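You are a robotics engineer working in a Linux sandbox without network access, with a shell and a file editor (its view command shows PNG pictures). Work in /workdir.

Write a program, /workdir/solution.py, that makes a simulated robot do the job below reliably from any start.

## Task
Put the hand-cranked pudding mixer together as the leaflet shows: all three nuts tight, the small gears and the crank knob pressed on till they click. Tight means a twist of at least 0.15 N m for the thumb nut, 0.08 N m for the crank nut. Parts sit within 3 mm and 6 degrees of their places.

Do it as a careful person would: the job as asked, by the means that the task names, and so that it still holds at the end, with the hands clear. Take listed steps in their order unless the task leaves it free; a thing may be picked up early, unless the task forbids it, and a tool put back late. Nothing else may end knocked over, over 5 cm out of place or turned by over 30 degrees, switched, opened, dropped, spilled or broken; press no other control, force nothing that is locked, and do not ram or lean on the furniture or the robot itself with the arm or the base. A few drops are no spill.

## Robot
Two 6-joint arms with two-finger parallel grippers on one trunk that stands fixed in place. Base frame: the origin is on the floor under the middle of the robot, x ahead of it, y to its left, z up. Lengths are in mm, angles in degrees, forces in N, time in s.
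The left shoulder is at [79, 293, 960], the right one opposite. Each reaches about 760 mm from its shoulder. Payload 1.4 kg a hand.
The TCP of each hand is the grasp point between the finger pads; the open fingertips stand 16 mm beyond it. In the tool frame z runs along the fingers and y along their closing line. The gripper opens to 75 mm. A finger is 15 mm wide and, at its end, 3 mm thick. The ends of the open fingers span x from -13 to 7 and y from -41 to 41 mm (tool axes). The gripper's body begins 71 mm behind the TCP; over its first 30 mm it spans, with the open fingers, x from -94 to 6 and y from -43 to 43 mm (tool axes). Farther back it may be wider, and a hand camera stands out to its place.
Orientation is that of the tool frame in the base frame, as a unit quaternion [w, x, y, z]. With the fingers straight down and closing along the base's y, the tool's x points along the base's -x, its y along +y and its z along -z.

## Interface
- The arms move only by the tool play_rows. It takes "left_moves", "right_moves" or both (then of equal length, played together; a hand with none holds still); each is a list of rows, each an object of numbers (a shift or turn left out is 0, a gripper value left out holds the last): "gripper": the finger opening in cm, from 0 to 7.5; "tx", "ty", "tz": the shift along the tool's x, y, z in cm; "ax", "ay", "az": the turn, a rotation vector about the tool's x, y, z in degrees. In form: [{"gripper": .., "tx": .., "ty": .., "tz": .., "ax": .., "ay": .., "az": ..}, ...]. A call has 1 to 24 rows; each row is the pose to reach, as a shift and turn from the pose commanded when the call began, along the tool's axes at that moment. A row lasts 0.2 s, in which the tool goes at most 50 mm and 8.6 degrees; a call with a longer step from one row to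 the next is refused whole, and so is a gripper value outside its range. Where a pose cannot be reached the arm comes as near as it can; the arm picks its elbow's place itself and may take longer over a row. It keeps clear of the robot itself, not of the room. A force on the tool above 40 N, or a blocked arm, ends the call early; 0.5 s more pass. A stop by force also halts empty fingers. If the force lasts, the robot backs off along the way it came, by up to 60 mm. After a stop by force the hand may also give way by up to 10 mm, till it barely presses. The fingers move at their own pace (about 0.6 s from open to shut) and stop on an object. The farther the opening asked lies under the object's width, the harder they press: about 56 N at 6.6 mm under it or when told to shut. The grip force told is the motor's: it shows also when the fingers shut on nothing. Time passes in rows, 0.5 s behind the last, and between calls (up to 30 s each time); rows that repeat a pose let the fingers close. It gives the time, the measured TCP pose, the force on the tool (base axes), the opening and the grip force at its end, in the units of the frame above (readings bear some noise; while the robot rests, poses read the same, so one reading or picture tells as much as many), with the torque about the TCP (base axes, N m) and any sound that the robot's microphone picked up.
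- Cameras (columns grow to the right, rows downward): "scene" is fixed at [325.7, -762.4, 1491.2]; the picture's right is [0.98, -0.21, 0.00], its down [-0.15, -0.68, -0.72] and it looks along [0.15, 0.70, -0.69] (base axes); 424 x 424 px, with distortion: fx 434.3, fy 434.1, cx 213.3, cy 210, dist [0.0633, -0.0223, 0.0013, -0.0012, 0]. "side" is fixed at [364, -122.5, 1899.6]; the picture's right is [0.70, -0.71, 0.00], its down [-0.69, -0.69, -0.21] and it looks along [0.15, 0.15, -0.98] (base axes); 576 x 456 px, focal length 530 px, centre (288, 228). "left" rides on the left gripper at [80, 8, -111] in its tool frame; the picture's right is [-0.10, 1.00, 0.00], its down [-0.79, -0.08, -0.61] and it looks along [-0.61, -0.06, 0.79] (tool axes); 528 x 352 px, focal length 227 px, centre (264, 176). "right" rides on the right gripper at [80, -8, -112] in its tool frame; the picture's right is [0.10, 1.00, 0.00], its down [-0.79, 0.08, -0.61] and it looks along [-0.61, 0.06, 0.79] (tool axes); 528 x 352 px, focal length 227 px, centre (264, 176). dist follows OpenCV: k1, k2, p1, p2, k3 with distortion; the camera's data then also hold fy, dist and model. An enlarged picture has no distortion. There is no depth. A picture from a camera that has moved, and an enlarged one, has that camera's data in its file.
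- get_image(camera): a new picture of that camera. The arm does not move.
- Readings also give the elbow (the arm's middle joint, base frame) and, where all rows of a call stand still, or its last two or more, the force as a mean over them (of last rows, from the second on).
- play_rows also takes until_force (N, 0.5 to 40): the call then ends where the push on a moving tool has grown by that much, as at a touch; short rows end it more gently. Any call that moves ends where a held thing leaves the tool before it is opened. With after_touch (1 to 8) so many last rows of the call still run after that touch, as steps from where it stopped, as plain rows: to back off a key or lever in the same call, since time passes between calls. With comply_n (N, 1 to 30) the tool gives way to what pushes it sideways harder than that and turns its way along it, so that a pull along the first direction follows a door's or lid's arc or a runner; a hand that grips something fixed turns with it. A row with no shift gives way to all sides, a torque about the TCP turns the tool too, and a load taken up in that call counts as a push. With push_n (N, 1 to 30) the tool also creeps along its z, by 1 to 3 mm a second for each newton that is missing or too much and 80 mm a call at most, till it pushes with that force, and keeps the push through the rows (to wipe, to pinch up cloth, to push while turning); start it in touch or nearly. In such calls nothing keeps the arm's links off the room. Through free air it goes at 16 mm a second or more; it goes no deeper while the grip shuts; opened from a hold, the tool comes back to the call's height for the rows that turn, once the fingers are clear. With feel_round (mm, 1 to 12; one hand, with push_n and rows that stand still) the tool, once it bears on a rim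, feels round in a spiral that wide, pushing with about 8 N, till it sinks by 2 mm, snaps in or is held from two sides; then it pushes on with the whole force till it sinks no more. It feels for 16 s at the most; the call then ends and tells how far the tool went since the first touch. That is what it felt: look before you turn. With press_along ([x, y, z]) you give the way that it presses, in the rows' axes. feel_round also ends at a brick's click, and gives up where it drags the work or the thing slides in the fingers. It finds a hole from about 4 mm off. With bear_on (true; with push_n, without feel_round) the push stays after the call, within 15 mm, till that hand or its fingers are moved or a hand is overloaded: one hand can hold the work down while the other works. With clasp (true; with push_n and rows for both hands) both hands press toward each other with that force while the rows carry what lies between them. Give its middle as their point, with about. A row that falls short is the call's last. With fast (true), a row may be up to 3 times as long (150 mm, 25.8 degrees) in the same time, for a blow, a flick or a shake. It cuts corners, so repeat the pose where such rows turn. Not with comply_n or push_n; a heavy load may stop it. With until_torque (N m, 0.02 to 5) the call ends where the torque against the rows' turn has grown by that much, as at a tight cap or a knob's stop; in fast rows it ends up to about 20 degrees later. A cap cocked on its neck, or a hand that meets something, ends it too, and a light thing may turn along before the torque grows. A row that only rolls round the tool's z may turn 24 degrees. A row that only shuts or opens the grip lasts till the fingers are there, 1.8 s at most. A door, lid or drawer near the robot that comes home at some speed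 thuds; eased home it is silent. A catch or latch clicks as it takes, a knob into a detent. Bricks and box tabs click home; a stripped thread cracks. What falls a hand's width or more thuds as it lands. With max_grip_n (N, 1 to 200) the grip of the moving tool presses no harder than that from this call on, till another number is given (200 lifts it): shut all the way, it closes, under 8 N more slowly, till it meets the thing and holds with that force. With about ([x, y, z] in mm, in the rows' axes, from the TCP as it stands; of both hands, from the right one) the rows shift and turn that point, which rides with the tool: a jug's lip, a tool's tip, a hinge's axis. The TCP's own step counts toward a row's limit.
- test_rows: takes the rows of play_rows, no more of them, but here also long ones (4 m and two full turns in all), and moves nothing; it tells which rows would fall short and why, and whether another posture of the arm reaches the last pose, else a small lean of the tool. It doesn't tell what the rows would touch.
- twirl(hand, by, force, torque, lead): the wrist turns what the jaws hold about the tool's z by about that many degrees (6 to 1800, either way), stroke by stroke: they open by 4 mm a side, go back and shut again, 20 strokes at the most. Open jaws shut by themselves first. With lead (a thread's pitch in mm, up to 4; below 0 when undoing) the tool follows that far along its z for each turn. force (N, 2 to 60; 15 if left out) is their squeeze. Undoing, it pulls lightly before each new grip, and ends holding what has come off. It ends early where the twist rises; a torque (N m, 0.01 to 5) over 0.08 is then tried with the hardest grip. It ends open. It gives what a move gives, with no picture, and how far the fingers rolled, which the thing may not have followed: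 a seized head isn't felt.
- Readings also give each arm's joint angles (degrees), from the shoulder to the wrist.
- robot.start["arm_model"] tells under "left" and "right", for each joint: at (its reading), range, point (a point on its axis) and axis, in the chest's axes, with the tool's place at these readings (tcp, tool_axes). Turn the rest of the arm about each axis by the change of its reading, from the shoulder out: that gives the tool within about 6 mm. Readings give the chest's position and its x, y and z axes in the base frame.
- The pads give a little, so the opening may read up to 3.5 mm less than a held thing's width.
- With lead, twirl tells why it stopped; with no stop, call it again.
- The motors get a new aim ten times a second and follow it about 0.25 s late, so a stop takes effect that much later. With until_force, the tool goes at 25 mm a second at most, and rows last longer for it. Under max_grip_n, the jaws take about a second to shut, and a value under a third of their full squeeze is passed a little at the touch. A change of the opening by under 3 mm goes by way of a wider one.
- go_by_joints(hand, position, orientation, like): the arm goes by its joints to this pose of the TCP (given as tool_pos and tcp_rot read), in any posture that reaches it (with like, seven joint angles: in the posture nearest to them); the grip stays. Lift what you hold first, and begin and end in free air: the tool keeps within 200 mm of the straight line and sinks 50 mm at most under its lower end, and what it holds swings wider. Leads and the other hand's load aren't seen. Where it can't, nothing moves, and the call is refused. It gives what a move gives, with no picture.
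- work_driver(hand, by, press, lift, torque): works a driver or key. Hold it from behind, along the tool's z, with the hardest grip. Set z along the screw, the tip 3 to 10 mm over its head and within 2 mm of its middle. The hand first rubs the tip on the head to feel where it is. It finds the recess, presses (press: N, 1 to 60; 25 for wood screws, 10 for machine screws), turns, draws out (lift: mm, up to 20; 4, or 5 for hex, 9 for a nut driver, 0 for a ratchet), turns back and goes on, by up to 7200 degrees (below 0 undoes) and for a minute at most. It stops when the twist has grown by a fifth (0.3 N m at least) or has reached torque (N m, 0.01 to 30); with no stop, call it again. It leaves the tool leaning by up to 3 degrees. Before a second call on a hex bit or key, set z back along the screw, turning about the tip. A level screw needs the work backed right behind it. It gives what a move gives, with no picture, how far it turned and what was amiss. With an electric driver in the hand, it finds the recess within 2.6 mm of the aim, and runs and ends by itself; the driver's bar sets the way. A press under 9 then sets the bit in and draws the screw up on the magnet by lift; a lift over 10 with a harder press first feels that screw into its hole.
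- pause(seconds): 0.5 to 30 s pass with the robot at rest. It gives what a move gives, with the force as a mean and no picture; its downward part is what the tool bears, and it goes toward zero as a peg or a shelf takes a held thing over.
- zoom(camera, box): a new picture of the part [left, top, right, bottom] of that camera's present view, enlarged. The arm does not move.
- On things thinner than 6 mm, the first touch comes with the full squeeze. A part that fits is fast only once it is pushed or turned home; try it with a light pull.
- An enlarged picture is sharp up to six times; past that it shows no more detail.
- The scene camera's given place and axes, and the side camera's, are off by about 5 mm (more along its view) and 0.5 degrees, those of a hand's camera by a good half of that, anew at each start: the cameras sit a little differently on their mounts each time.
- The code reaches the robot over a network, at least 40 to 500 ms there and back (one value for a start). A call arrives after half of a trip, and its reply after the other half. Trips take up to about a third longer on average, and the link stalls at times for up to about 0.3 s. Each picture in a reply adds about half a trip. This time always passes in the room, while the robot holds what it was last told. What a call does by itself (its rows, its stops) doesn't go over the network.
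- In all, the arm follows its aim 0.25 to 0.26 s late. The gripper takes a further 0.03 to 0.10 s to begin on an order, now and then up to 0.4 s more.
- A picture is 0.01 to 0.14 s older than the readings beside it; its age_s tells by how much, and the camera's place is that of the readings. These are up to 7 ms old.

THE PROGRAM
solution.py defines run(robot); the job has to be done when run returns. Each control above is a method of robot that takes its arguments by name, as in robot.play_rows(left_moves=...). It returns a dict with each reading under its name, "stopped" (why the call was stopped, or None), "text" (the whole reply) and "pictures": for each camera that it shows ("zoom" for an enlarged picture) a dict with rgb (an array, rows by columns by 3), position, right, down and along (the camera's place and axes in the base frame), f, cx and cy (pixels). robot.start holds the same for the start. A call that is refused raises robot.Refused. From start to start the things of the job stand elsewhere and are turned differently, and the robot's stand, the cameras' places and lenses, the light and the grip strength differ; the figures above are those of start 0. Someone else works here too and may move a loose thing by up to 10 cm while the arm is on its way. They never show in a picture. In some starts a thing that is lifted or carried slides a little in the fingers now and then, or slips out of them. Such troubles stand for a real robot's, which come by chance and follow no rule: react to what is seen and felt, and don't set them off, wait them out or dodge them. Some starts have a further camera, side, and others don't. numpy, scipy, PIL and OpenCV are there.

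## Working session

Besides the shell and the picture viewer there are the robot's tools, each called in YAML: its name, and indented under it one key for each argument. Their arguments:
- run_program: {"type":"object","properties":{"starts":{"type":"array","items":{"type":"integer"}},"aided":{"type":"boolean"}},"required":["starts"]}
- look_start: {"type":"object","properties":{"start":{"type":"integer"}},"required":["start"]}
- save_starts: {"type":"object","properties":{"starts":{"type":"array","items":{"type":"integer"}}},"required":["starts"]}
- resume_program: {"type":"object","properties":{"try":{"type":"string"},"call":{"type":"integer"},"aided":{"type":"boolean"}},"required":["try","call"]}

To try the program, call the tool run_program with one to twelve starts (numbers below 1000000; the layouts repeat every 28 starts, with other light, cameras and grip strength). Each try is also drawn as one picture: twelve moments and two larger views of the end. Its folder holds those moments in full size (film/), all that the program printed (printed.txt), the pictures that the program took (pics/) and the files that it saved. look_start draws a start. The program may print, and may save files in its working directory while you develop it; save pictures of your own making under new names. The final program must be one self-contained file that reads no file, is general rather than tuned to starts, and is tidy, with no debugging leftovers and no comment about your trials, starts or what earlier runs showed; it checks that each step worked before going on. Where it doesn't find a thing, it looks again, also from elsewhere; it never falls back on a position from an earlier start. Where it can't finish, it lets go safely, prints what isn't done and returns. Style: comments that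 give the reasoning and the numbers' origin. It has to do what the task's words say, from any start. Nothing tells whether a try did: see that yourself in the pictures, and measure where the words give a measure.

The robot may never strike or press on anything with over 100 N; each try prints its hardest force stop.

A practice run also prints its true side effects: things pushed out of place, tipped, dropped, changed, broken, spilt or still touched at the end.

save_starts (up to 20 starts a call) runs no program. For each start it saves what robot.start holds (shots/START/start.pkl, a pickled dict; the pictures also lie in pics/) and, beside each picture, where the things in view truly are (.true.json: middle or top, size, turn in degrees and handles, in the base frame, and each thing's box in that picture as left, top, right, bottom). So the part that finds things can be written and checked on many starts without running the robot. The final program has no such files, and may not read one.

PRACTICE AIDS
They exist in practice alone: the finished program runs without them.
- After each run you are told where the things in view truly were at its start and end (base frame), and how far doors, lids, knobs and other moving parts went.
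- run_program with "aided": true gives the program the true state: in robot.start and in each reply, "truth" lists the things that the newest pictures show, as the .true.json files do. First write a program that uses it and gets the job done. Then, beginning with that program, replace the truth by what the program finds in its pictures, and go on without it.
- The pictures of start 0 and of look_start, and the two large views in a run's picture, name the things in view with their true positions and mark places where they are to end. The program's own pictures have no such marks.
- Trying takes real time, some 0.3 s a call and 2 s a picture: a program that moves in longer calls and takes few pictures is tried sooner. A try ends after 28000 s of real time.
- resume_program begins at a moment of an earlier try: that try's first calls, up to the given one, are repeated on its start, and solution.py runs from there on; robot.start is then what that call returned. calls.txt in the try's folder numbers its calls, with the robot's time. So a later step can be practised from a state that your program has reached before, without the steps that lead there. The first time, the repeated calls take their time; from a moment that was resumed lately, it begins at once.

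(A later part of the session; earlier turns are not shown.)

```bash
cd /workdir; wc -l src/*.py dev/*.py; ls; cat /tmp/sub.py
```

```text
    98 src/10_math.py
   167 src/20_shape.py
    51 src/25_hand.py
   282 src/27_parts.py
   255 src/30_view.py
    81 src/40_kin.py
   254 src/50_arm.py
   131 src/60_room.py
   185 src/65_plan.py
   140 src/68_detect.py
   371 src/70_sight.py
   363 src/80_hands.py
   448 src/85_mixer.py
    20 src/90_run.py
    14 dev/armfit.py
    78 dev/ba.py
    54 dev/base0.py
    10 dev/build.py
    12 dev/collect.py
    11 dev/det.py
    75 dev/dry.py
    16 dev/e1.py
    17 dev/e2.py
    32 dev/e3.py
    14 dev/e4.py
    21 dev/e5.py
    31 dev/e6.py
    31 dev/e7.py
    12 dev/finger0.py
    20 dev/fitpart.py
    20 dev/kin0.py
    25 dev/layouts.py
    20 dev/lib.py
    16 dev/lint.py
    13 dev/mont.py
    12 dev/offline.py
    29 dev/orb.py
    24 dev/pics.py
    33 dev/probe1.py
    18 dev/shapes0.py
    61 dev/shapes1.py
    69 dev/state.py
    15 dev/stats.py
    32 dev/surv.py
    28 dev/tap.py
     4 dev/truth.py
    29 dev/x1.py
     6 dev/x2.py
    52 dev/x3.py
    17 dev/x4.py
  3817 total
dev
pics
runs
shots
solution.py
src
start0
def sub(p,*pairs):
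    p='/workdir/'+p
    s=open(p).read()
    for a,b in pairs:
        assert s.count(a)==1,(p,a,s.count(a))
        s=s.replace(a,b)
    open(p,'w').write(s)
def cut(p,a,b,new):
    p='/workdir/'+p
    s=open(p).read(); assert s.count(a)==1,(p,a,s.count(a)); i=s.index(a); j=s.index(b,i+1) if b else len(s)
    open(p,'w').write(s[:i]+new+s[j:])
```

```bash
cd /workdir; cat src/10_math.py src/20_shape.py src/25_hand.py
```

```text
import copy
import functools
import math
import re

import cv2
import numpy as np
from scipy.optimize import linprog
from scipy.spatial import ConvexHull
from scipy.spatial.transform import Rotation

# ======================================================================================
# Poses: 4 x 4 matrices, mm and degrees
# ======================================================================================

UP = np.array([0.0, 0.0, 1.0])


def rot(vector):
    """Rotation matrix of a rotation vector in degrees."""
    return cv2.Rodrigues(np.radians(np.asarray(vector, float)))[0]


def rot_vector(R):
    return np.degrees(Rotation.from_matrix(R[:3, :3]).as_rotvec())


def pose(place=(0, 0, 0), R=None):
    T = np.eye(4)
    T[:3, 3] = place
    if R is not None:
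        T[:3, :3] = R
    return T


def upright(place, yaw=0.0):
    return pose(place, rot([0, 0, yaw]))


def inv(T):
    return pose(-T[:3, :3].T @ T[:3, 3], T[:3, :3].T)


def apply(T, points):
    return np.asarray(points, float) @ T[:3, :3].T + T[:3, 3]


def shifted(T, shift):
    return pose(T[:3, 3] + shift, T[:3, :3])


def nudged(T, step):
    """T shifted by step[:3] and turned about its own origin by step[3:] (outer axes)."""
    return pose(T[:3, 3] + step[:3], rot(step[3:]) @ T[:3, :3])


def gap(A, B):
    """The step for which nudged(B, step) is A."""
    return np.r_[A[:3, 3] - B[:3, 3], rot_vector(A[:3, :3] @ B[:3, :3].T)]


def yaw_of(T):
    return math.degrees(math.atan2(T[1, 0], T[0, 0]))


def lean_of(T):
    return math.degrees(math.acos(np.clip(T[2, 2], -1, 1)))


def levelled(T, yaw=None):
    return upright(T[:3, 3], yaw_of(T) if yaw is None else yaw)


def settled(T):
    """Pose T made level, unless it leans by more than a fit errs."""
    return T if lean_of(T) > 2.5 else levelled(T)


def wrap(angle, period=360.0):
    return (angle + period / 2) % period - period / 2


def heading(angle):
    return np.array([math.cos(math.radians(angle)), math.sin(math.radians(angle)), 0.0])


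def norm(vector):
    return float(np.linalg.norm(vector))


def lengths(vectors):
    return np.sqrt(np.einsum("...i,...i", vectors, vectors))


def unit(vectors):
    return vectors / (lengths(vectors)[..., None] + 1e-12)


# ======================================================================================
# Shapes: the edges that a thing shows, and the convex solids with which it hides edges
# ======================================================================================

def ring(radius, count=24, at=(0, 0), start=0.0):
    angles = np.radians(start) + np.arange(count) * 2 * math.pi / count
    return np.c_[np.cos(angles), np.sin(angles)] * radius + at


def cog(count, *corners):
    """Outline with `count` teeth, each made of corners (radius, degrees from the tooth's middle)."""
    return np.array([radius * heading(k * 360 / count + angle)[:2] for k in range(count) for radius, angle in corners])


def box(x0, x1, y0, y1):
    return np.array([[x0, y0], [x1, y0], [x1, y1], [x0, y1]], float)


def at_height(outline, z):
    return np.c_[outline, np.full(len(outline), z)]


class Shape:
    """Origin: the middle of the foot; z up. `pitch` is the spacing of the edge samples."""

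    SKIN = 0.25     # solids are shrunk by this, so that they don't hide their own edges

    def __init__(self, pitch=1.0):
        self.pitch = pitch
        self.points, self.tangents, self.weights = np.zeros((0, 3)), np.zeros((0, 3)), np.zeros(0)
        self.rods = []          # round bodies: their outline depends on the view
        self.shoulders = []     # rounded top edges: likewise
        self.solids = []        # the planes of each
        self.balls = np.zeros((0, 4))       # the middle and the radius of a ball round each
        self.hulls = []         # the corners of each convex piece that the hand must keep clear of
        self.corners = np.zeros((0, 3))

    def _add(self, points, tangents, weight):
        self.points = np.r_[self.points, points]
        self.tangents = np.r_[self.tangents, np.broadcast_to(unit(tangents), points.shape)]
        self.weights = np.r_[self.weights, np.full(len(points), weight)]

    def _steps(self, length, least=1, pitch=None):
        count = max(least, round(length / (pitch or self.pitch)))
        return (np.arange(count)[:, None] + 0.5) / count

    def line(self, a, b, weight=1.0):
        a, b = np.array(a, float), np.array(b, float)
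        self._add(a + self._steps(norm(b - a)) * (b - a), b - a, weight)

    def loop(self, outline, z, weight=1.0):
        corners = at_height(outline, z)
        for a, b in zip(corners, np.roll(corners, -1, 0)):
            self.line(a, b, weight)

    def circle(self, radius, z, at=(0, 0), weight=1.0, arc=(0, 360)):
        span = math.radians(arc[1] - arc[0])
        angles = math.radians(arc[0]) + span * self._steps(span * radius, 16)[:, 0]
        c, s = np.cos(angles), np.sin(angles)
        self._add(at_height(np.c_[c, s] * radius + at, z), np.c_[-s, c, 0 * c], weight)

    def solid(self, corners):
        planes = np.unique(ConvexHull(corners).equations.round(5), axis=0)
        planes[:, 3] += self.SKIN
        middle = (corners.min(0) + corners.max(0)) / 2
        self.solids.append(planes)
        self.balls = np.r_[self.balls, [[*middle, lengths(corners - middle).max()]]]
        self.bulk(corners)

    def bulk(self, corners):
        """A convex piece that is in the hand's way, but hides nothing."""
        self.hulls.append(corners)
        self.corners = np.r_[self.corners, corners]

    def prism(self, outline, z0, z1, top=1.0, foot=0.5, side=0.5, filled=True):
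        """An outline drawn upward; the numbers weigh its edges (0 leaves them out)."""
        for z, weight in ((z1, top), (z0, foot)):
            if weight:
                self.loop(outline, z, weight)
        for corner in outline if side else ():
            self.line([*corner, z0], [*corner, z1], side)
        if filled:
            self.solid(np.r_[at_height(outline, z0), at_height(outline, z1)])

    def cone(self, r0, z0, r1, z1, at=(0, 0), top=1.0, foot=0.5, side=1.0, filled=True):
        for radius, z, weight in ((r1, z1, top), (r0, z0, foot)):
            if weight:
                self.circle(radius, z, at, weight)
        if side:
            self.rod([*at, z0], r0, [*at, z1], r1, side)
        if filled:
            count = 32 if r0 > 10 else 16
            self.solid(np.r_[at_height(ring(r0, count, at), z0), at_height(ring(r1, count, at), z1)])

    def rod(self, a, ra, b, rb, weight=1.0):
        self.rods.append((np.array(a, float), ra, np.array(b, float), rb, weight))

    def shoulder(self, radius, z, rounding, at=(0, 0)):
        """The rounded edge of an upright round body with its top at z."""
        self.shoulders.append((np.array([*at, z - rounding]), radius - rounding, rounding))
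        self.cone(radius, z - rounding, radius - 0.6 * rounding, z, at, top=0, foot=0, side=0)

    def edges(self, eye):
        """Points, tangents and weights of all edges as seen from `eye` (own frame)."""
        points, tangents, weights = [self.points], [self.tangents], [self.weights]
        for a, ra, b, rb, weight in self.rods:
            length = norm(b - a)
            axis = (b - a) / length
            along = (eye - a) @ axis
            toward = eye - a - along * axis
            cosine = (ra + (rb - ra) * along / length) / (norm(toward) + 1e-9)
            if abs(cosine) > 0.95:      # seen end-on, it has no straight outline
                continue
            toward = unit(toward)
            steps = self._steps(length, 3)
            for sine in np.array([1, -1]) * math.sqrt(1 - cosine ** 2):
                out = cosine * toward + sine * np.cross(axis, toward)
                p, q = a + ra * out, b + rb * out
                points.append(p + steps * (q - p))
                tangents.append(np.tile(unit(q - p), (len(steps), 1)))
                weights.append(np.full(len(steps), weight))
        for middle, radius, rounding in self.shoulders:
            sight = unit(middle - eye)
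            angles = math.atan2(sight[1], sight[0]) + (self._steps(3 * (radius + rounding), 8) - 0.5) * math.pi
            out = np.c_[np.cos(angles), np.sin(angles), 0 * angles]
            normals = unit(abs(sight[2]) * out + (out @ sight)[:, None] * UP)      # at right angles to the sight
            points.append(middle + radius * out + rounding * normals)
            tangents.append(np.cross(normals, sight))
            weights.append(np.ones(len(out)))
        return np.concatenate(points), unit(np.concatenate(tangents)), np.concatenate(weights)

    def hides(self, eye, points, grow=0.0):
        """Which of the points lie behind or in the solids, seen from `eye` (own frame)."""
        hidden = np.zeros(len(points), bool)
        rays, middles = points - eye, self.balls[:, :3] - eye
        along = middles @ unit(rays).T
        nearest = np.clip(along, 0, lengths(rays))
        grazes = nearest * (2 * along - nearest) > (lengths(middles) ** 2 - (self.balls[:, 3] + 2 * grow) ** 2)[:, None]
        for k in np.flatnonzero(grazes.any(1)):
            planes, near = self.solids[k], np.flatnonzero(grazes[k] & ~hidden)
            rate = planes[:, :3] @ rays[near].T + 1e-9
            cross = (grow - planes[:, 3] - planes[:, :3] @ eye)[:, None] / rate
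            hidden[near] = np.where(rate < 0, cross, 0).max(0) < np.where(rate > 0, cross, 1).min(0)
        return hidden


class Group:
    """Several (shape, pose) members that act as one shape."""

    pitch = 1.5

    def __init__(self, members):
        self.members = members
        self.hulls = [apply(T, corners) for shape, T in members for corners in shape.hulls]
        self.corners = np.concatenate(self.hulls)

    def edges(self, eye):
        parts = []
        for shape, T in self.members:
            points, tangents, weights = shape.edges(apply(inv(T), eye))
            parts.append((apply(T, points), tangents @ T[:3, :3].T, weights))
        return tuple(map(np.concatenate, zip(*parts)))

    def hides(self, eye, points, grow=0.0):
        return np.any([shape.hides(apply(inv(T), eye), apply(inv(T), points), grow) for shape, T in self.members], 0)


def finger_shape(opening, edges=True):
    """Both fingers and the gripper's body in the tool frame, as measured in the hand cameras."""
    shape = Shape()
    # (z, thickness) of a finger's outer edge on the camera's side; (z, x) of its far edge.
    outer = ((14.5, 2.97), (8, 4.11), (0, 5.49), (-8, 6.86), (-13, 7.93), (-30, 14.92), (-47, 21.91))
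    far = ((14, -3.7), (8, -10.8), (2, -17.7), (-4, -22.7), (-10, -27.7), (-18, -34.2), (-26, -40.5),
           (-34, -47.6))
    for side in (-1, 1):
        def at(x, out, z):
            return [x, side * (opening / 2 + out), z]

        if edges:
            front = [at(5.8 + 0.0106 * (16 - z), thick, z) for z, thick in outer]
            back = [at(x, 0.045 * (16 - z) - 0.39, z) for z, x in far]
            for chain in (front, back) if opening > 35 else (front,):
                for a, b in zip(chain, chain[1:]):
                    shape.line(a, b)
            shape.line(at(5.3, 0.6, 16), at(5.3, 1.8, 16), 6)
        else:
            cuts = [[at(x, out, z) for x, out in ((6.3, -0.3), (6.3, thick), (end, inner), (end, inner + 3))]
                    for z, thick, end, inner in ((16.3, 2.8, -3, -0.3), (0, 5.6, -20, 0), (-12, 7.7, -30, 0.5),
                                                 (-50, 23.5, -62, 2), (-70, 24, -90, 2))]
            for a, b in zip(cuts, cuts[1:]):
                shape.solid(np.array(a + b))
    if not edges:
        shape.prism(box(-94, 2, -45, 45), -180, -66, top=0, foot=0, side=0)
    return shape


def lattice(low, high, pitch):
    """Points on the faces of a box."""
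    axes = [np.linspace(a, b, max(2, math.ceil((b - a) / pitch) + 1)) for a, b in zip(low, high)]
    points = np.stack(np.meshgrid(*axes), -1).reshape(-1, 3)
    return points[((points == low) | (points == high)).any(1)]


@functools.lru_cache(None)
def hand_points(opening, side):
    """Points all over a hand (tool frame), to be kept clear of things."""
    parts = []
    for z in np.r_[16:-30:-3.5, -30:-75:-8]:
        far = np.interp(-z, [-16, -2, 18, 34, 55, 70], [-3, -18, -34, -48, -75, -92])
        thick = np.interp(-z, [-16, 13, 47, 70], [2.8, 8, 22, 24])
        for x in np.linspace(far, 6.3, math.ceil((6.3 - far) / (4 if z > -30 else 9)) + 1):
            parts += [[[x, way * (opening / 2 + out), z] for out in (0, thick / 2, thick) for way in (-1, 1)]]
    parts += [lattice([-94, -48, -101], [6, 48, -71], 10), lattice([-100, -32, -200], [-12, 32, -101], 14),
              lattice([-12, -5, -128], [80, 5, -117], 8) + [0, 4 * side, 0],      # the camera's stalk
              lattice([-12, -12, -24], [12, 12, 0], 6) @ rot([0, -37.6, 0]).T + [80, 8 * side, -112]]
    return np.concatenate(parts)
```

```bash
cd /workdir; cat src/27_parts.py
```

```text
# ======================================================================================
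# The parts, measured in close pictures (mm). Each stands on z = 0; x is its long axis.
# ======================================================================================

TABLE = 720.0       # height of the table's top; the calibration ties each arm to it
# How far from the mixer's middle the studs, the beaters, the cover's pins and the crank's pin are.
STUD, SOCKET, PIN, THROW = 111.0, 36.0, 65.0, 50.3


def bowl_shape():
    shape = Shape(2.5)
    shape.cone(77.9, 6.4, 95.5, 90, filled=False)
    shape.circle(91.8, 90)
    shape.circle(74.3, 7.2)
    rings = [at_height(ring(radius, 32), z) for radius, z in ((77.9, 6.4), (95.5, 90), (75.8, 7.2), (92.8, 90))]
    for k in range(32):
        shape.solid(np.concatenate([points[[k - 1, k]] for points in rings]))
    shape.prism(ring(76, 32), 0, 7.2, top=0, foot=0, side=0)
    shape.pitch = 1.2
    for way in (-1, 1):
        socket, stud = (way * SOCKET, 0), (way * STUD, 0)
        shape.cone(8.9, 7.2, 8.9, 27.1, socket, foot=0.3)
        shape.circle(5.6, 27.1, socket)
        shape.prism(box(way * 93.6, way * 125.7, -18.8, 18.8), 82.1, 89.3, top=0, foot=0, side=0)
        for z in (82.1, 89.3):
            shape.line([way * 125.7, -17, z], [way * 125.7, 17, z], 0.5)
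            for y in (-18.8, 18.8):
                shape.line([way * 95.6, y, z], [way * 123.7, y, z], 0.5)
        shape.cone(3.8, 89.3, 3.8, 111, stud, top=0, foot=0)
        shape.circle(2.9, 112, stud, 0.5)
    return shape


def small_gear_shape():
    shape = Shape(0.7)
    teeth = cog(12, (10.9, -12), (13.45, -4), (13.45, 4), (10.9, 12))
    shape.prism(teeth, 0, 12, foot=0.3, side=0, filled=False)
    shape.cone(10.9, 0, 10.9, 12, top=0, foot=0, side=0)
    for tooth in teeth.reshape(12, 4, 2):
        shape.prism(tooth, 0, 12, top=0, foot=0, side=0)
        for corner in tooth[1:3]:
            shape.line([*corner, 0], [*corner, 12], 0.2)
    shape.cone(7.8, 12, 7.8, 16.2, top=0.3)
    shape.shoulder(7.8, 17, 0.8)
    return shape


def large_gear_shape():
    shape = Shape(0.9)
    teeth = cog(24, (23, 1.5), (25.5, 5.5), (25.5, 9.5), (23, 13.5))
    shape.prism(teeth, 0, 12, foot=0.3, side=0, filled=False)
    shape.cone(23.7, 0, 23.7, 12, top=0, foot=0, side=0)
    shape.rod([0, 0, 0], 25.4, [0, 0, 12], 25.4)
    shape.cone(10, 12, 10, 24.5, top=0.5, foot=1)
    shape.prism(ring(9.3, 6, start=30), 24.5, 32.7, side=1)
    shape.loop(ring(7.85, 6, start=30), 34)
    shape.circle(4.2, 34, weight=2)
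    return shape


def nut_shape(radius, height, bore):
    shape = Shape(0.6)
    flutes = cog(18, (1.021 * radius, 0), (0.979 * radius, 10))
    shape.prism(flutes, 3, height, foot=0.7, side=0, filled=False)
    for corner in flutes[::2]:
        shape.line([*corner, 3], [*corner, height], 0.15)
    shape.cone(0.99 * radius, 3, 0.99 * radius, height, top=0, foot=0, side=0)
    shape.circle(bore, height, weight=2)
    shape.cone(0.7 * radius, 0, 0.7 * radius, 3, top=0, foot=0, side=0)
    return shape


def knob_shape():
    shape = Shape(0.7)
    shape.cone(9, 0, 9, 15, top=0, foot=1)
    shape.cone(9, 15, 12, 22, top=0.5)
    shape.cone(12, 22, 12, 31.2, top=0, foot=0)
    shape.shoulder(12, 36, 4.8)
    return shape


def beater_shape():
    shape = Shape(1.2)
    shape.cone(4, 0, 4, 88, top=0)
    shape.cone(3, 90, 3, 101.3, top=0, foot=0)
    shape.cone(3, 101.3, 1.5, 104, foot=0)
    for k in range(4):
        bends = [out * heading(45 + 90 * k) + z * UP
                 for out, z in ((4, 23.4), (25.1, 27.9), (28.2, 47.6), (16.2, 65.9), (4, 70.9))]
        for a, b in zip(bends, bends[1:]):
            shape.rod(a, 1.35, b, 1.35, 0.6)
    shape.bulk(np.r_[at_height(ring(29), 26), at_height(ring(29), 50)])
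    shape.bulk(np.r_[at_height(ring(22), 50), at_height(ring(22), 70)])
    return shape


def bridge_shape():
    shape = Shape(1.5)
    shape.prism(box(-126, 126, -28, 28), 0, 8)
    shape.pitch = 0.8
    for way in (-1, 1):
        shape.circle(4.3, 8, (way * STUD, 0))
        shape.circle(4.2, 8, (way * SOCKET, 0))
        shape.cone(2.9, 8, 2.9, 20, (way * PIN, 0), top=0.5, foot=0.3, side=0.5)
    shape.cone(4, 8, 4, 42.5, top=0.3, foot=0.3, side=0.6)
    shape.cone(3, 42.5, 3, 53.5, top=0.6, foot=0)
    return shape


def cover_shape():
    shape = Shape(1.2)
    shape.prism(box(-55.6, 55.6, -29.5, 29.5), 0, 23)
    shape.circle(10.8, 23)
    for way in (-1, 1):
        shape.prism(box(way * 55.6, way * 73, -9, 9), 0, 4.6)
        shape.circle(3.75, 4.6, (way * PIN, 0))
    return shape


def crank_shape():
    shape = Shape(0.8)
    shape.cone(14.6, 0, 14.6, 8.5, top=0)
    shape.circle(14.6, 8.5, arc=(32, 328))
    shape.loop(ring(9.65, 6, start=30), 8.5, 1.5)
    shape.prism(box(12.5, 59, -7.5, 7.5), 0, 7.8, top=0, foot=0, side=0)
    for z, weight in ((7.8, 1), (0, 0.5)):
        corners = at_height(box(12.5, 59, -7.5, 7.5), z)
        for a, b in zip(corners, corners[1:]):
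            shape.line(a, b, weight)
    shape.cone(4, 7.8, 4, 21.5, (THROW, 0), top=0)
    shape.circle(3.1, 22.8, (THROW, 0))
    return shape


def lid_shape():
    """Its origin is the middle of its arc, which comes to lie over the middle of the bowl."""
    def segment(radius, y, count):
        angles = np.linspace(math.asin(y / radius), math.pi - math.asin(y / radius), count)
        return np.c_[np.cos(angles), np.sin(angles)] * radius

    shape = Shape(1.5)
    shape.prism(segment(98.2, 30.3, 33), 5.5, 8.1, side=0)
    shape.prism(segment(91, 33.4, 17), 0, 5.5, top=0, side=0)
    shape.pitch = 0.8
    shape.cone(7.8, 8.1, 7.8, 17.3, (0, 60), top=0, foot=1)
    shape.cone(9.8, 17.3, 9.8, 25, (0, 60), top=0, foot=1)
    shape.shoulder(9.8, 27.8, 2.8, (0, 60))
    return shape


def tray_shape():
    def outline(inset):
        return np.concatenate([ring(13 - inset, 16, (x * 124.5, y * 137), 90 * k)[:5]
                               for k, (x, y) in enumerate(((1, 1), (-1, 1), (-1, -1), (1, -1)))])

    shape = Shape(4)
    outer, inner = outline(0), outline(6)
    shape.prism(outer, 0, 11, foot=1, side=0, filled=False)
    shape.loop(inner, 11, 0.5)
    shape.prism(inner, 0, 4, top=0, foot=0, side=0)
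    for k in range(len(outer)):
        shape.bulk(np.r_[at_height(outer[[k - 1, k]], 12), at_height(inner[[k - 1, k]], 12)])
    return shape


def tube_shape():
    shape = Shape()
    shape.cone(9, 0, 9, 20)
    shape.circle(5.4, 20)
    return shape


def foot_shape(bore, collar=0):
    """What shows of a round part only when it has fallen over."""
    shape = Shape(0.6)
    shape.circle(bore, 0, weight=2)
    if collar:
        shape.cone(collar, 0, collar, 3, top=0.5, foot=1, filled=False)
    return shape


def evenly(outline, pitch):
    """Points along a closed outline, at most `pitch` apart."""
    return np.concatenate([np.linspace(a, b, math.ceil(norm(b - a) / pitch), endpoint=False)
                           for a, b in zip(outline, np.roll(outline, -1, 0))])


def underside(corners):
    """A grid of points all over the foot of a convex piece."""
    outline = cv2.convexHull(corners[:, :2].astype(np.float32))
    xs, ys = (np.arange(low + 2, high, 8.0) for low, high in zip(corners.min(0)[:2], corners.max(0)[:2]))
    inside = [(x, y) for x in xs for y in ys if cv2.pointPolygonTest(outline, (x, y), False) > 0]
    return at_height(np.reshape(inside, (-1, 2)), corners[:, 2].min())


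ANY = range(0, 360, 15)
ALONG = (0, 180)


class Kind:
    """A kind of thing, and how it is held.

    period: the turn after which it looks the same (0 if round); spins: those after which it fits
    the same; handles: for each, the lowest point that the fingertips reach on the upright line
    through it, its width, and the hand's headings that fit. All but the first are makeshifts."""

    def __init__(self, name, shape, count=1, period=360, spins=ANY, handles=()):
        self.name, self.shape, self.count, self.period = name, shape, count, period
        self.spins, self.handles = spins, handles
        self.height = shape.corners[:, 2].max()
        self.rim = at_height(evenly(cv2.convexHull(shape.corners[:, :2].astype(np.float32))[:, 0], 12), 0)
        self.points = np.concatenate([shape.corners] + [underside(corners) for corners in shape.hulls])
        self.middle = (self.rim.min(0) + self.rim.max(0)) / 2
        self.extent = lengths(self.rim - self.middle).max()
        self.part, self.lean = self, 0


class Fallen(Kind):
    """A part that has come to lie on its side or on its head.

    It is turned by `spin` about its own z and then leans over by `lean` degrees about y. The fingers
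    take it along y at its point `waist`, and may let go once it leans by one of the angles `release`."""

    def __init__(self, part, lean, waist, width, release, spin=0, foot=None):
        R = rot([0, lean, 0]) @ rot([0, 0, spin])
        lowest = (part.shape.edges(1000 * R[1])[0] @ R[2]).min()
        self.stance, self.release = pose(-(R @ waist) * [1, 1, 0] - lowest * UP, R), release
        shape = Group([(shape, self.stance) for shape in (part.shape, foot) if shape])
        # The fingertips reach 5 mm past the waist, so that the part can't be squeezed out.
        handle = max(apply(self.stance, waist)[2] - 5, 2.5) * UP
        if lean == 180:
            super().__init__(part.name, shape, 0, part.period, ANY, [(handle, width, ANY)])
        else:
            super().__init__(part.name, shape, 0, 360, (0,), [(handle, width, ALONG)])
        self.part, self.lean = part, lean


BOWL = Kind("bowl", bowl_shape(), period=180)
TRAY = Kind("tray", tray_shape(), 2, 180)
TUBE = Kind("holder tube", tube_shape(), 2, 0)      # these stand fixed on one of the trays
BEATER = Kind("beater", beater_shape(), 2, 90, ANY, [((0, 0, 77), 8, ANY)])
BRIDGE = Kind("bridge", bridge_shape(), 1, 180, ALONG, [((0, 0, 24), 8, ANY)])
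THUMB_NUT = Kind("thumb nut", nut_shape(14, 15, 4.27), 2, 20, ANY, [((0, 0, 3.5), 28, ANY), ((0, 0, 9.2), 28, ANY)])
SMALL_GEAR = Kind("small gear", small_gear_shape(), 2, 30, ANY, [((0, 0, 3), 23, ANY), ((0, 0, 7), 23, ANY)])
LARGE_GEAR = Kind("large gear", large_gear_shape(), 1, 60, range(0, 360, 60), [((0, 0, 15), 20, ANY)])
COVER = Kind("cover", cover_shape(), 1, 180, ALONG, [((0, 0, 8), 59, ALONG), ((0, 0, 14), 59, ALONG),
                                                     ((30, 0, 14), 59, ALONG), ((-30, 0, 14), 59, ALONG)])
CRANK = Kind("crank arm", crank_shape(), 1, 360, ALONG, [((0, 0, 2.5), 27.6, (-30, -15, 0, 15, 30, 150, 165, 180, 195, 210)),
                                                         ((29, 0, 2), 15, ALONG), ((THROW, 0, 11), 8, ANY)])
CRANK_NUT = Kind("crank nut", nut_shape(12, 13, 3.23), 1, 20, ANY, [((0, 0, 3.5), 24, ANY), ((0, 0, 9.2), 24, ANY)])
KNOB = Kind("crank knob", knob_shape(), 1, 0, ANY, [((0, 0, 19), 24, ANY)])
LID = Kind("splash lid", lid_shape(), 2, 360, (0,), [((0, 60, 13), 20, ANY)])
PARTS = (BEATER, BRIDGE, THUMB_NUT, SMALL_GEAR, LARGE_GEAR, COVER, CRANK, CRANK_NUT, KNOB, LID)


@functools.lru_cache(None)
def stances(part):
    """All the ways in which a part may come to rest. The angles are those of the faces of its convex hull.

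    A hand can tip by about 100 degrees over the table, so a part on its head is first laid on its side."""
    if part is BEATER:
        return part, *(Fallen(part, lean, (0, 0, 82), 8, (0,)) for lean in (84, 108))
    if part is CRANK:
        return part, Fallen(part, 167, (0, 0, 4), 27.6, (60, 75), 180), \
            *(Fallen(part, 90, (THROW, 0, 15), 8, (0, 10), spin) for spin in (83, -83))
    if part not in (THUMB_NUT, CRANK_NUT, SMALL_GEAR, LARGE_GEAR, KNOB):
        return (part,)      # the flat ones don't turn over
    height, width, foot, releases = {
        THUMB_NUT: (9, 28, foot_shape(4.27, 9.8), {90: (0, 10, 20), 180: (90,)}),
        CRANK_NUT: (8, 24, foot_shape(3.23, 8.4), {90: (0, 10, 20), 180: (90,)}),
        SMALL_GEAR: (6, 23, foot_shape(3.1), {90: (0, 10, 20), 180: (90,)}),
        LARGE_GEAR: (6, 48, foot_shape(4.2), {90: (0, 15, 30), 128: (15, 30, 45), 180: (60, 75, 90)}),
        KNOB: (26, 24, foot_shape(4.1), {82: (0, 8), 180: (82,)})}[part]
    return part, *(Fallen(part, lean, (0, 0, height), width, release, foot=foot) for lean, release in releases.items())


class Thing:
    def __init__(self, kind, T):
        self.kind, self.shape, self.T = kind, kind.shape, T
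        self.tight = False
```

```bash
cd /workdir; cat src/30_view.py src/40_kin.py
```

```text
# ======================================================================================
# Pictures, and fitting shapes to their edges
# ======================================================================================

def sample(image, pixels):
    grid = np.asarray(pixels, np.float32).reshape(len(pixels), -1, 2)
    values = cv2.remap(image, grid, None, cv2.INTER_LINEAR, borderMode=cv2.BORDER_REPLICATE)
    return values.reshape(np.shape(pixels)[:-1] + image.shape[2:])


def brightness(colours):
    return (colours[..., 0] + colours[..., 1] + colours[..., 2]) / 3


class View:
    """A picture with the pose T of its camera (x right, y down, z along the view)."""

    def __init__(self, picture, T=None, cover=()):
        self.rgb = np.asarray(picture["rgb"])
        self.size = np.array(self.rgb.shape[1::-1])
        self.f = float(picture["f"])
        self.centre = np.array([picture["cx"], picture["cy"]]) - 0.5     # pixel middles
        if picture.get("dist") is not None:
            lens = np.array([[self.f, 0, self.centre[0]], [0, self.f, self.centre[1]], [0, 0, 1]])
            self.rgb = cv2.undistort(self.rgb, lens, np.array(picture["dist"], float))
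        self.told = camera_pose(picture)
        self.T = self.told if T is None else T
        self.cover = list(cover)        # (shape, pose in the camera's frame): the own hand
        self.free = None                # if given: 1 for the pixels that no known thing explains

    @property
    def eye(self):
        return self.T[:3, 3]

    def moved(self, T):
        """The same picture, taken as from another pose, with nothing known to hide it."""
        view = copy.copy(self)
        view.T, view.cover = T, []
        return view

    def without(self, things):
        """The same view, with the hand and the (shape, pose) things blotted out of its grain."""
        view = copy.copy(self)
        view.free = np.ones(self.rgb.shape[:2], np.uint8)
        for shape, T in [(shape, self.T @ T) for shape, T in self.cover] + list(things):
            for corners in shape.hulls:
                corners = apply(T, corners)
                # A tray's floor has no edges of its own, and parts stand on it.
                if self.local(corners)[:, 2].min() > 20 and corners[:, 2].max() > TABLE + 6:
                    outline = cv2.convexHull(self.pixels(corners).round().astype(np.int32))
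                    cv2.fillConvexPoly(view.free, outline, 0)
                    cv2.polylines(view.free, [outline], True, 0, 9)     # allows for 3 mm of error
        return view

    def frame(self, points, margin):
        """A box to enlarge that holds the points; six times is the most that gains detail."""
        pixels = self.pixels(points)
        low, high = pixels.min(0), pixels.max(0)
        share = ((high - low + 2 * margin * self.scale(np.mean(points, 0))) / self.size).max()
        size = np.round(self.size * np.clip(share, 1 / 6, 1))
        corner = np.clip(np.round((low + high - size) / 2), 0, self.size - size)
        return np.r_[corner, corner + size].astype(int).tolist()

    def local(self, points):
        return (points - self.eye) @ self.T[:3, :3]

    def pixels(self, points):
        local = self.local(np.asarray(points, float))
        return self.f * local[..., :2] / np.maximum(local[..., 2:], 1.0) + self.centre

    def rays(self, pixels):
        flat = (np.asarray(pixels, float) - self.centre) / self.f
        return np.concatenate([flat, np.ones_like(flat[..., :1])], -1) @ self.T[:3, :3].T

    def on_plane(self, pixels, z):
        rays = self.rays(pixels)
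        return self.eye + rays * (z - self.eye[2]) / np.minimum(rays[..., 2:], -1e-3)

    def scale(self, point):
        """Pixels to the mm at that point."""
        return self.f / max(self.local(np.asarray(point, float))[2], 40.0)

    def frames(self, points):
        """Which points are in the picture, by 3 pixels or more."""
        u, v = self.pixels(points).T
        return (u > 3) & (u < self.size[0] - 4) & (v > 3) & (v < self.size[1] - 4) & (self.local(points)[:, 2] > 20)

    def shows(self, points, things=()):
        """Which points are in the picture and not behind the hand or the (shape, pose) things."""
        shown = self.frames(points)
        blockers = [(shape, self.T @ T, 1.2) for shape, T in self.cover]
        for shape, T, grow in blockers + [(shape, T, 0.0) for shape, T in things]:
            back = inv(T)
            shown[shown] = ~shape.hides(apply(back, self.eye), apply(back, points[shown]), grow)
        return shown

    # Only the latest results are kept: for all the views of a search they would fill half a gigabyte.
    @functools.lru_cache(8)
    def blurred(self, sigma):
        return cv2.GaussianBlur(self.rgb.astype(np.float32), (0, 0), sigma)

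    @functools.lru_cache(8)
    def grain(self, sigma=0):
        """Edge strength times (cos, sin) of twice the edge's angle, spread by `sigma` pixels.

        Clutter averages out to nothing in such a map, while an outline adds up."""
        if sigma:
            return cv2.GaussianBlur(self.grain(), (0, 0), sigma) * math.hypot(1, sigma / 1.4)
        image = self.blurred(0.8)
        gx, gy = (cv2.Sobel(image, cv2.CV_32F, *d, scale=0.25) for d in ((1, 0), (0, 1)))
        level = (brightness(image) + 25) ** 2 / 3
        parts = np.dstack([brightness(gx * gx - gy * gy) / level, 2 * brightness(gx * gy) / level])
        return parts * ((1 if self.free is None else self.free) / (lengths(parts) + 0.15 ** 2))[..., None]

    def agreement(self, edges, poses, blur, most=160):
        """For each pose: how well the picture's grain follows the edges (own frame), within `blur` mm.
        With several columns of weights, there is a score for each."""
        if len(edges[0]) < 8 or not len(poses):
            return np.zeros(len(poses))
        if len(edges[0]) > most:
            edges = [part[np.linspace(0, len(part) - 1, most).astype(int)] for part in edges]
        points, tangents, weights = (np.asarray(part, np.float32) for part in edges)
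        local = (inv(self.T)[:3] @ poses).astype(np.float32).transpose(1, 0, 2)
        sigma = min(max(blur * self.f / max(float(local[2, :, 3].mean()), 40), 1), 24)
        image = self.grain(round(1.4 ** round(math.log(sigma, 1.4))))       # a few widths serve for all
        scores = []
        for first in range(0, len(poses), 200):     # in batches that fit the processor's cache
            turns, shifts = local[:, first:first + 200, :3], local[:, first:first + 200, 3:]
            (x, y, z), (dx, dy, dz) = turns @ points.T + shifts, turns @ tangents.T
            z = np.maximum(z, 20)
            x, y = x / z, y / z
            dx, dy = dx - x * dz, dy - y * dz
            grain = cv2.remap(image, self.f * x + float(self.centre[0]), self.f * y + float(self.centre[1]), cv2.INTER_LINEAR)
            xx, yy = dx * dx, dy * dy
            match = (grain[..., 0] * (yy - xx) - grain[..., 1] * 2 * dx * dy) / (xx + yy + 1e-9)
            scores.append(np.minimum(match, 1) @ weights)
        return np.concatenate(scores) / (weights.sum(0) + 1e-9)

    def outline(self, shape, T, things=()):
        """The shape's visible edge samples (own frame): points, tangents, weights."""
        points, tangents, weights = shape.edges(apply(inv(T), self.eye))
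        shown = self.shows(apply(T, points), [(shape, T), *things])
        return points[shown], tangents[shown], weights[shown]

    def across(self, points, tangents):
        """Pixels of edge points, and unit vectors across the edge there."""
        pixels = self.pixels(points)
        along = unit(self.pixels(points + 0.1 * tangents) - pixels)
        return pixels, np.stack([-along[..., 1], along[..., 0]], -1)

    def steps_near(self, pixels, normals, reach, keep=4):
        """The strongest colour steps within `reach` pixels across each edge sample.

        Returns their offsets in pixels and their strengths (0 to 1). Strength is contrast
        relative to the brightness there, so that shade and sunlight count alike."""
        stride = max(1, round(reach / 14))
        offsets = np.arange(-math.ceil(reach / stride) - 2, math.ceil(reach / stride) + 3) * stride
        line = pixels[:, None] + offsets[:, None] * normals[:, None]
        along = np.stack([normals[:, 1], -normals[:, 0]], 1)[:, None] * 1.5 * stride
        image = self.blurred(0.7 * stride)
        before, middle, after = (sample(image, line + k * along) for k in (-1, 0, 1))
        profile = (before + middle + after) / 3
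        slope = lengths(profile[:, 2:] - profile[:, :-2])
        askew = lengths(after - before)[:, 1:-1] / 1.5
        contrast = np.maximum(slope - askew, 0) / (brightness(profile[:, 1:-1]) + 25)
        left, peak, right = slope[:, :-2], slope[:, 1:-1], slope[:, 2:]
        strength = contrast[:, 1:-1] ** 2 / (contrast[:, 1:-1] ** 2 + 0.12 ** 2)
        strength *= (peak >= left) & (peak > right)
        place = offsets[2:-2] + stride * (right - left) / (2 * np.maximum(2 * peak - left - right, 1e-3))
        best = np.argsort(-strength, 1)[:, :keep]
        return np.take_along_axis(place, best, 1), np.take_along_axis(strength, best, 1)


def camera_pose(picture):
    axes = np.c_[picture["right"], picture["down"], picture["along"]]
    return pose(picture["position"], Rotation.from_matrix(axes).as_matrix())


class Fit:
    """A fitted pose T, the share `score` of its visible edges that the pictures bear out,
    their length `seen` in mm, and the information matrix `info` (mm, degrees) of T."""

    def __init__(self, T, score=0.0, seen=0.0, info=None):
        self.T, self.score, self.seen = T, score, seen
        self.info = np.zeros((6, 6)) if info is None else info


def edge_terms(view, shape, T, things, reach):
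    """For the visible samples: how each moves across its edge per step of T (pixels), the
    picture's steps near it, their strengths, the sample's weight, and pixels to the mm."""
    points, tangents, weights = view.outline(shape, T, things)
    if len(points) < 4:
        return None
    points = apply(T, points)
    pixels, normals = view.across(points, tangents @ T[:3, :3].T)
    local = view.local(points)
    scale = view.f / local[:, 2]
    sway = np.c_[normals, -(normals * local[:, :2]).sum(1) / local[:, 2]] * scale[:, None]
    sway = sway @ view.T[:3, :3].T
    rows = np.c_[sway, np.radians(np.cross(points - T[:3, 3], sway))]
    offsets, strengths = view.steps_near(pixels, normals, max(3.0, reach * np.median(scale)))
    return rows, offsets, strengths, weights, scale


def fit(views, shape, T, spread, things=(), reach=2.0, anchor=None):
    """Draw the shape from pose T onto the edges in the views.

    `spread` holds six standard deviations (or their covariance) round `anchor` (T if left
    out); `reach` is how far in mm the edges may lie from where T puts them."""
    spread = np.asarray(spread, float)
    prior = np.linalg.inv(spread) if spread.ndim == 2 else np.diag(spread ** -2.0)
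    anchor = T if anchor is None else anchor
    reaches = [reach]
    while reaches[-1] > 0.7:
        reaches.append(reaches[-1] / 2.2)
    for reach in reaches + reaches[-1:]:
        terms = [t for t in (edge_terms(v, shape, T, things, reach) for v in views) if t]
        if not terms:
            return Fit(T)
        rows, offsets, strengths, weights, scale = map(np.concatenate, zip(*terms))
        step, pull = np.zeros(6), gap(anchor, T)
        for width in (0.6, 0.5, 0.4, 0.3, 0.3, 0.3):
            # Each sample is shared among its steps by their nearness; 0.15 stands for "none".
            sigma = np.maximum(width * reach * scale, 0.7)
            miss = offsets - (rows @ step)[:, None]
            like = strengths * np.exp(-0.5 * (miss / sigma[:, None]) ** 2)
            share = like / (like.sum(1, keepdims=True) + 0.15) * (weights / sigma ** 2)[:, None]
            info = rows.T @ (rows * share.sum(1)[:, None])
            step = np.linalg.solve(info + prior, rows.T @ (share * offsets).sum(1) + prior @ pull)
        T = nudged(T, step)
    miss = (offsets - (rows @ step)[:, None]) / np.maximum(0.3 * scale, 0.9)[:, None]
    borne = (strengths * np.exp(-0.5 * miss ** 2)).max(1)
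    return Fit(T, float(borne @ weights / weights.sum()), weights.sum() * shape.pitch, info)


def poses_at(xs, ys, zs, yaws):
    """Upright poses on a grid."""
    x, y, z, yaw = (part.ravel() for part in np.meshgrid(xs, ys, zs, np.radians(yaws)))
    poses = np.tile(np.eye(4), (len(x), 1, 1))
    poses[:, :3, 3] = np.c_[x, y, z]
    poses[:, 0, 0], poses[:, 1, 0] = np.cos(yaw), np.sin(yaw)
    poses[:, 1, 1], poses[:, 0, 1] = np.cos(yaw), -np.sin(yaw)
    return poses


def peaks(poses, scores, count, apart):
    """The best poses that lie at least `apart` mm from each other, with their scores."""
    found, scores = [], scores.copy()
    while len(found) < count and len(scores) and scores.max() > 0:
        best = scores.argmax()
        found.append((poses[best], scores[best]))
        scores[lengths(poses[:, :3, 3] - poses[best, :3, 3]) < apart] = 0
    return found


# ======================================================================================
# The arm's geometry
# ======================================================================================

DOWN = np.diag([-1.0, 1.0, -1.0])


def facing(yaw, tilt=0.0):
    """Tool axes: fingers down, camera behind them as seen along `yaw`, tipped forward by `tilt`."""
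    return rot([0, 0, yaw]) @ rot([0, -tilt, 0]) @ DOWN


class Linkage:
    """Kinematics of one arm. Joints: base yaw, three pitches, wrist yaw and roll, with the
    signs of the right arm; the lengths are those of robot.start["arm_model"]."""

    UPPER, FORE, BEND = 264.0, math.hypot(245, 60), math.degrees(math.atan2(60, 245))
    HUB, WRIST, HAND, ASIDE = 20.0, 74.0, 166.3, 44.0
    # The joints' ranges; the elbow is kept from quite straight, where it could not be steered.
    LOW, HIGH = np.array([-148, -88, 19, -88, 2, -118.0]), np.array([148, 118, 175, 88, 178, 118.0])
    # The kg of each link that each joint bears: guesses, since the calibration scales the sag.
    BORNE = np.triu(np.tile([1.4, 1.0, 0.45, 0.4, 0.7], (6, 1)), -1)

    def __init__(self, base):
        self.base = np.array(base, float)

    def chain(self, q):
        """The tool's pose, and a point on each joint's axis with that axis."""
        out, side = heading(q[0]), heading(q[0] + 90)

        def pitched(angle):
            return math.sin(math.radians(angle)) * out + math.cos(math.radians(angle)) * UP

        shoulder = self.base + self.HUB * out
        elbow = shoulder + self.UPPER * pitched(q[1])
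        wrist = elbow + self.FORE * pitched(q[1] + q[2] - self.BEND)
        neck, across = pitched(q[1:4].sum()), pitched(q[1:4].sum() + 90)
        z = math.sin(math.radians(q[4])) * neck - math.cos(math.radians(q[4])) * side
        x = math.cos(math.radians(q[5])) * across + math.sin(math.radians(q[5])) * np.cross(z, across)
        knuckle = wrist + self.WRIST * neck
        T = pose(knuckle + self.HAND * z + self.ASIDE * x, np.c_[x, np.cross(z, x), z])
        return T, np.array([self.base, shoulder, elbow, wrist, knuckle, knuckle]), \
            np.array([UP, side, side, side, -across, z])

    def spare(self, q):
        """How many degrees the joint that is nearest to a stop is from it. The last degrees of the
        elbow add next to no reach, so there 1.5 mm of reach count as one."""
        reach = (self.UPPER + self.FORE) * (1 - math.cos(math.radians(q[2] - self.BEND) / 2))
        return float(min((q - self.LOW).min(), (self.HIGH - q).min(), reach / 1.5))

    def joints(self, T, nearest=False):
        """Joint angles for a tool pose; beyond the stretched arm None, or the nearest."""
        x, z = T[:3, 0], T[:3, 2]
        knuckle = T[:3, 3] - self.HAND * z - self.ASIDE * x - self.base
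        yaw = math.degrees(math.atan2(knuckle[1], knuckle[0]))
        out, side = heading(yaw), heading(yaw + 90)
        neck = unit(z - (z @ side) * side)
        pitch = math.degrees(math.atan2(neck @ out, neck[2])) % 360
        across = np.cross(side, neck)
        wrist = knuckle - self.WRIST * neck - self.HUB * out
        cosine = (wrist @ wrist - self.UPPER ** 2 - self.FORE ** 2) / (2 * self.UPPER * self.FORE)
        if abs(cosine) > 1 and not nearest:
            return None
        cosine = np.clip(cosine, -1, 1)
        bend = math.acos(cosine)
        shoulder = math.degrees(math.atan2(wrist @ out, wrist[2])
                                - math.atan2(self.FORE * math.sin(bend), self.UPPER + self.FORE * cosine))
        elbow = math.degrees(bend) + self.BEND
        return np.array([yaw, shoulder, elbow, pitch - shoulder - elbow,
                         math.degrees(math.acos(np.clip(-z @ side, -1, 1))),
                         math.degrees(math.atan2(x @ np.cross(z, across), x @ across))])

    def weight(self, q):
        """Gravity's torque on each joint in N m."""
        T, points, axes = self.chain(q)
        places = [(points[1] + points[2]) / 2, (points[2] + points[3]) / 2, points[4],
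                  points[5] + 35 * axes[5], apply(T, [-self.ASIDE, 0, -95])]
        moments = self.BORNE @ places - self.BORNE.sum(1)[:, None] * points
        return 0.00981 * (moments[:, 0] * axes[:, 1] - moments[:, 1] * axes[:, 0])
```

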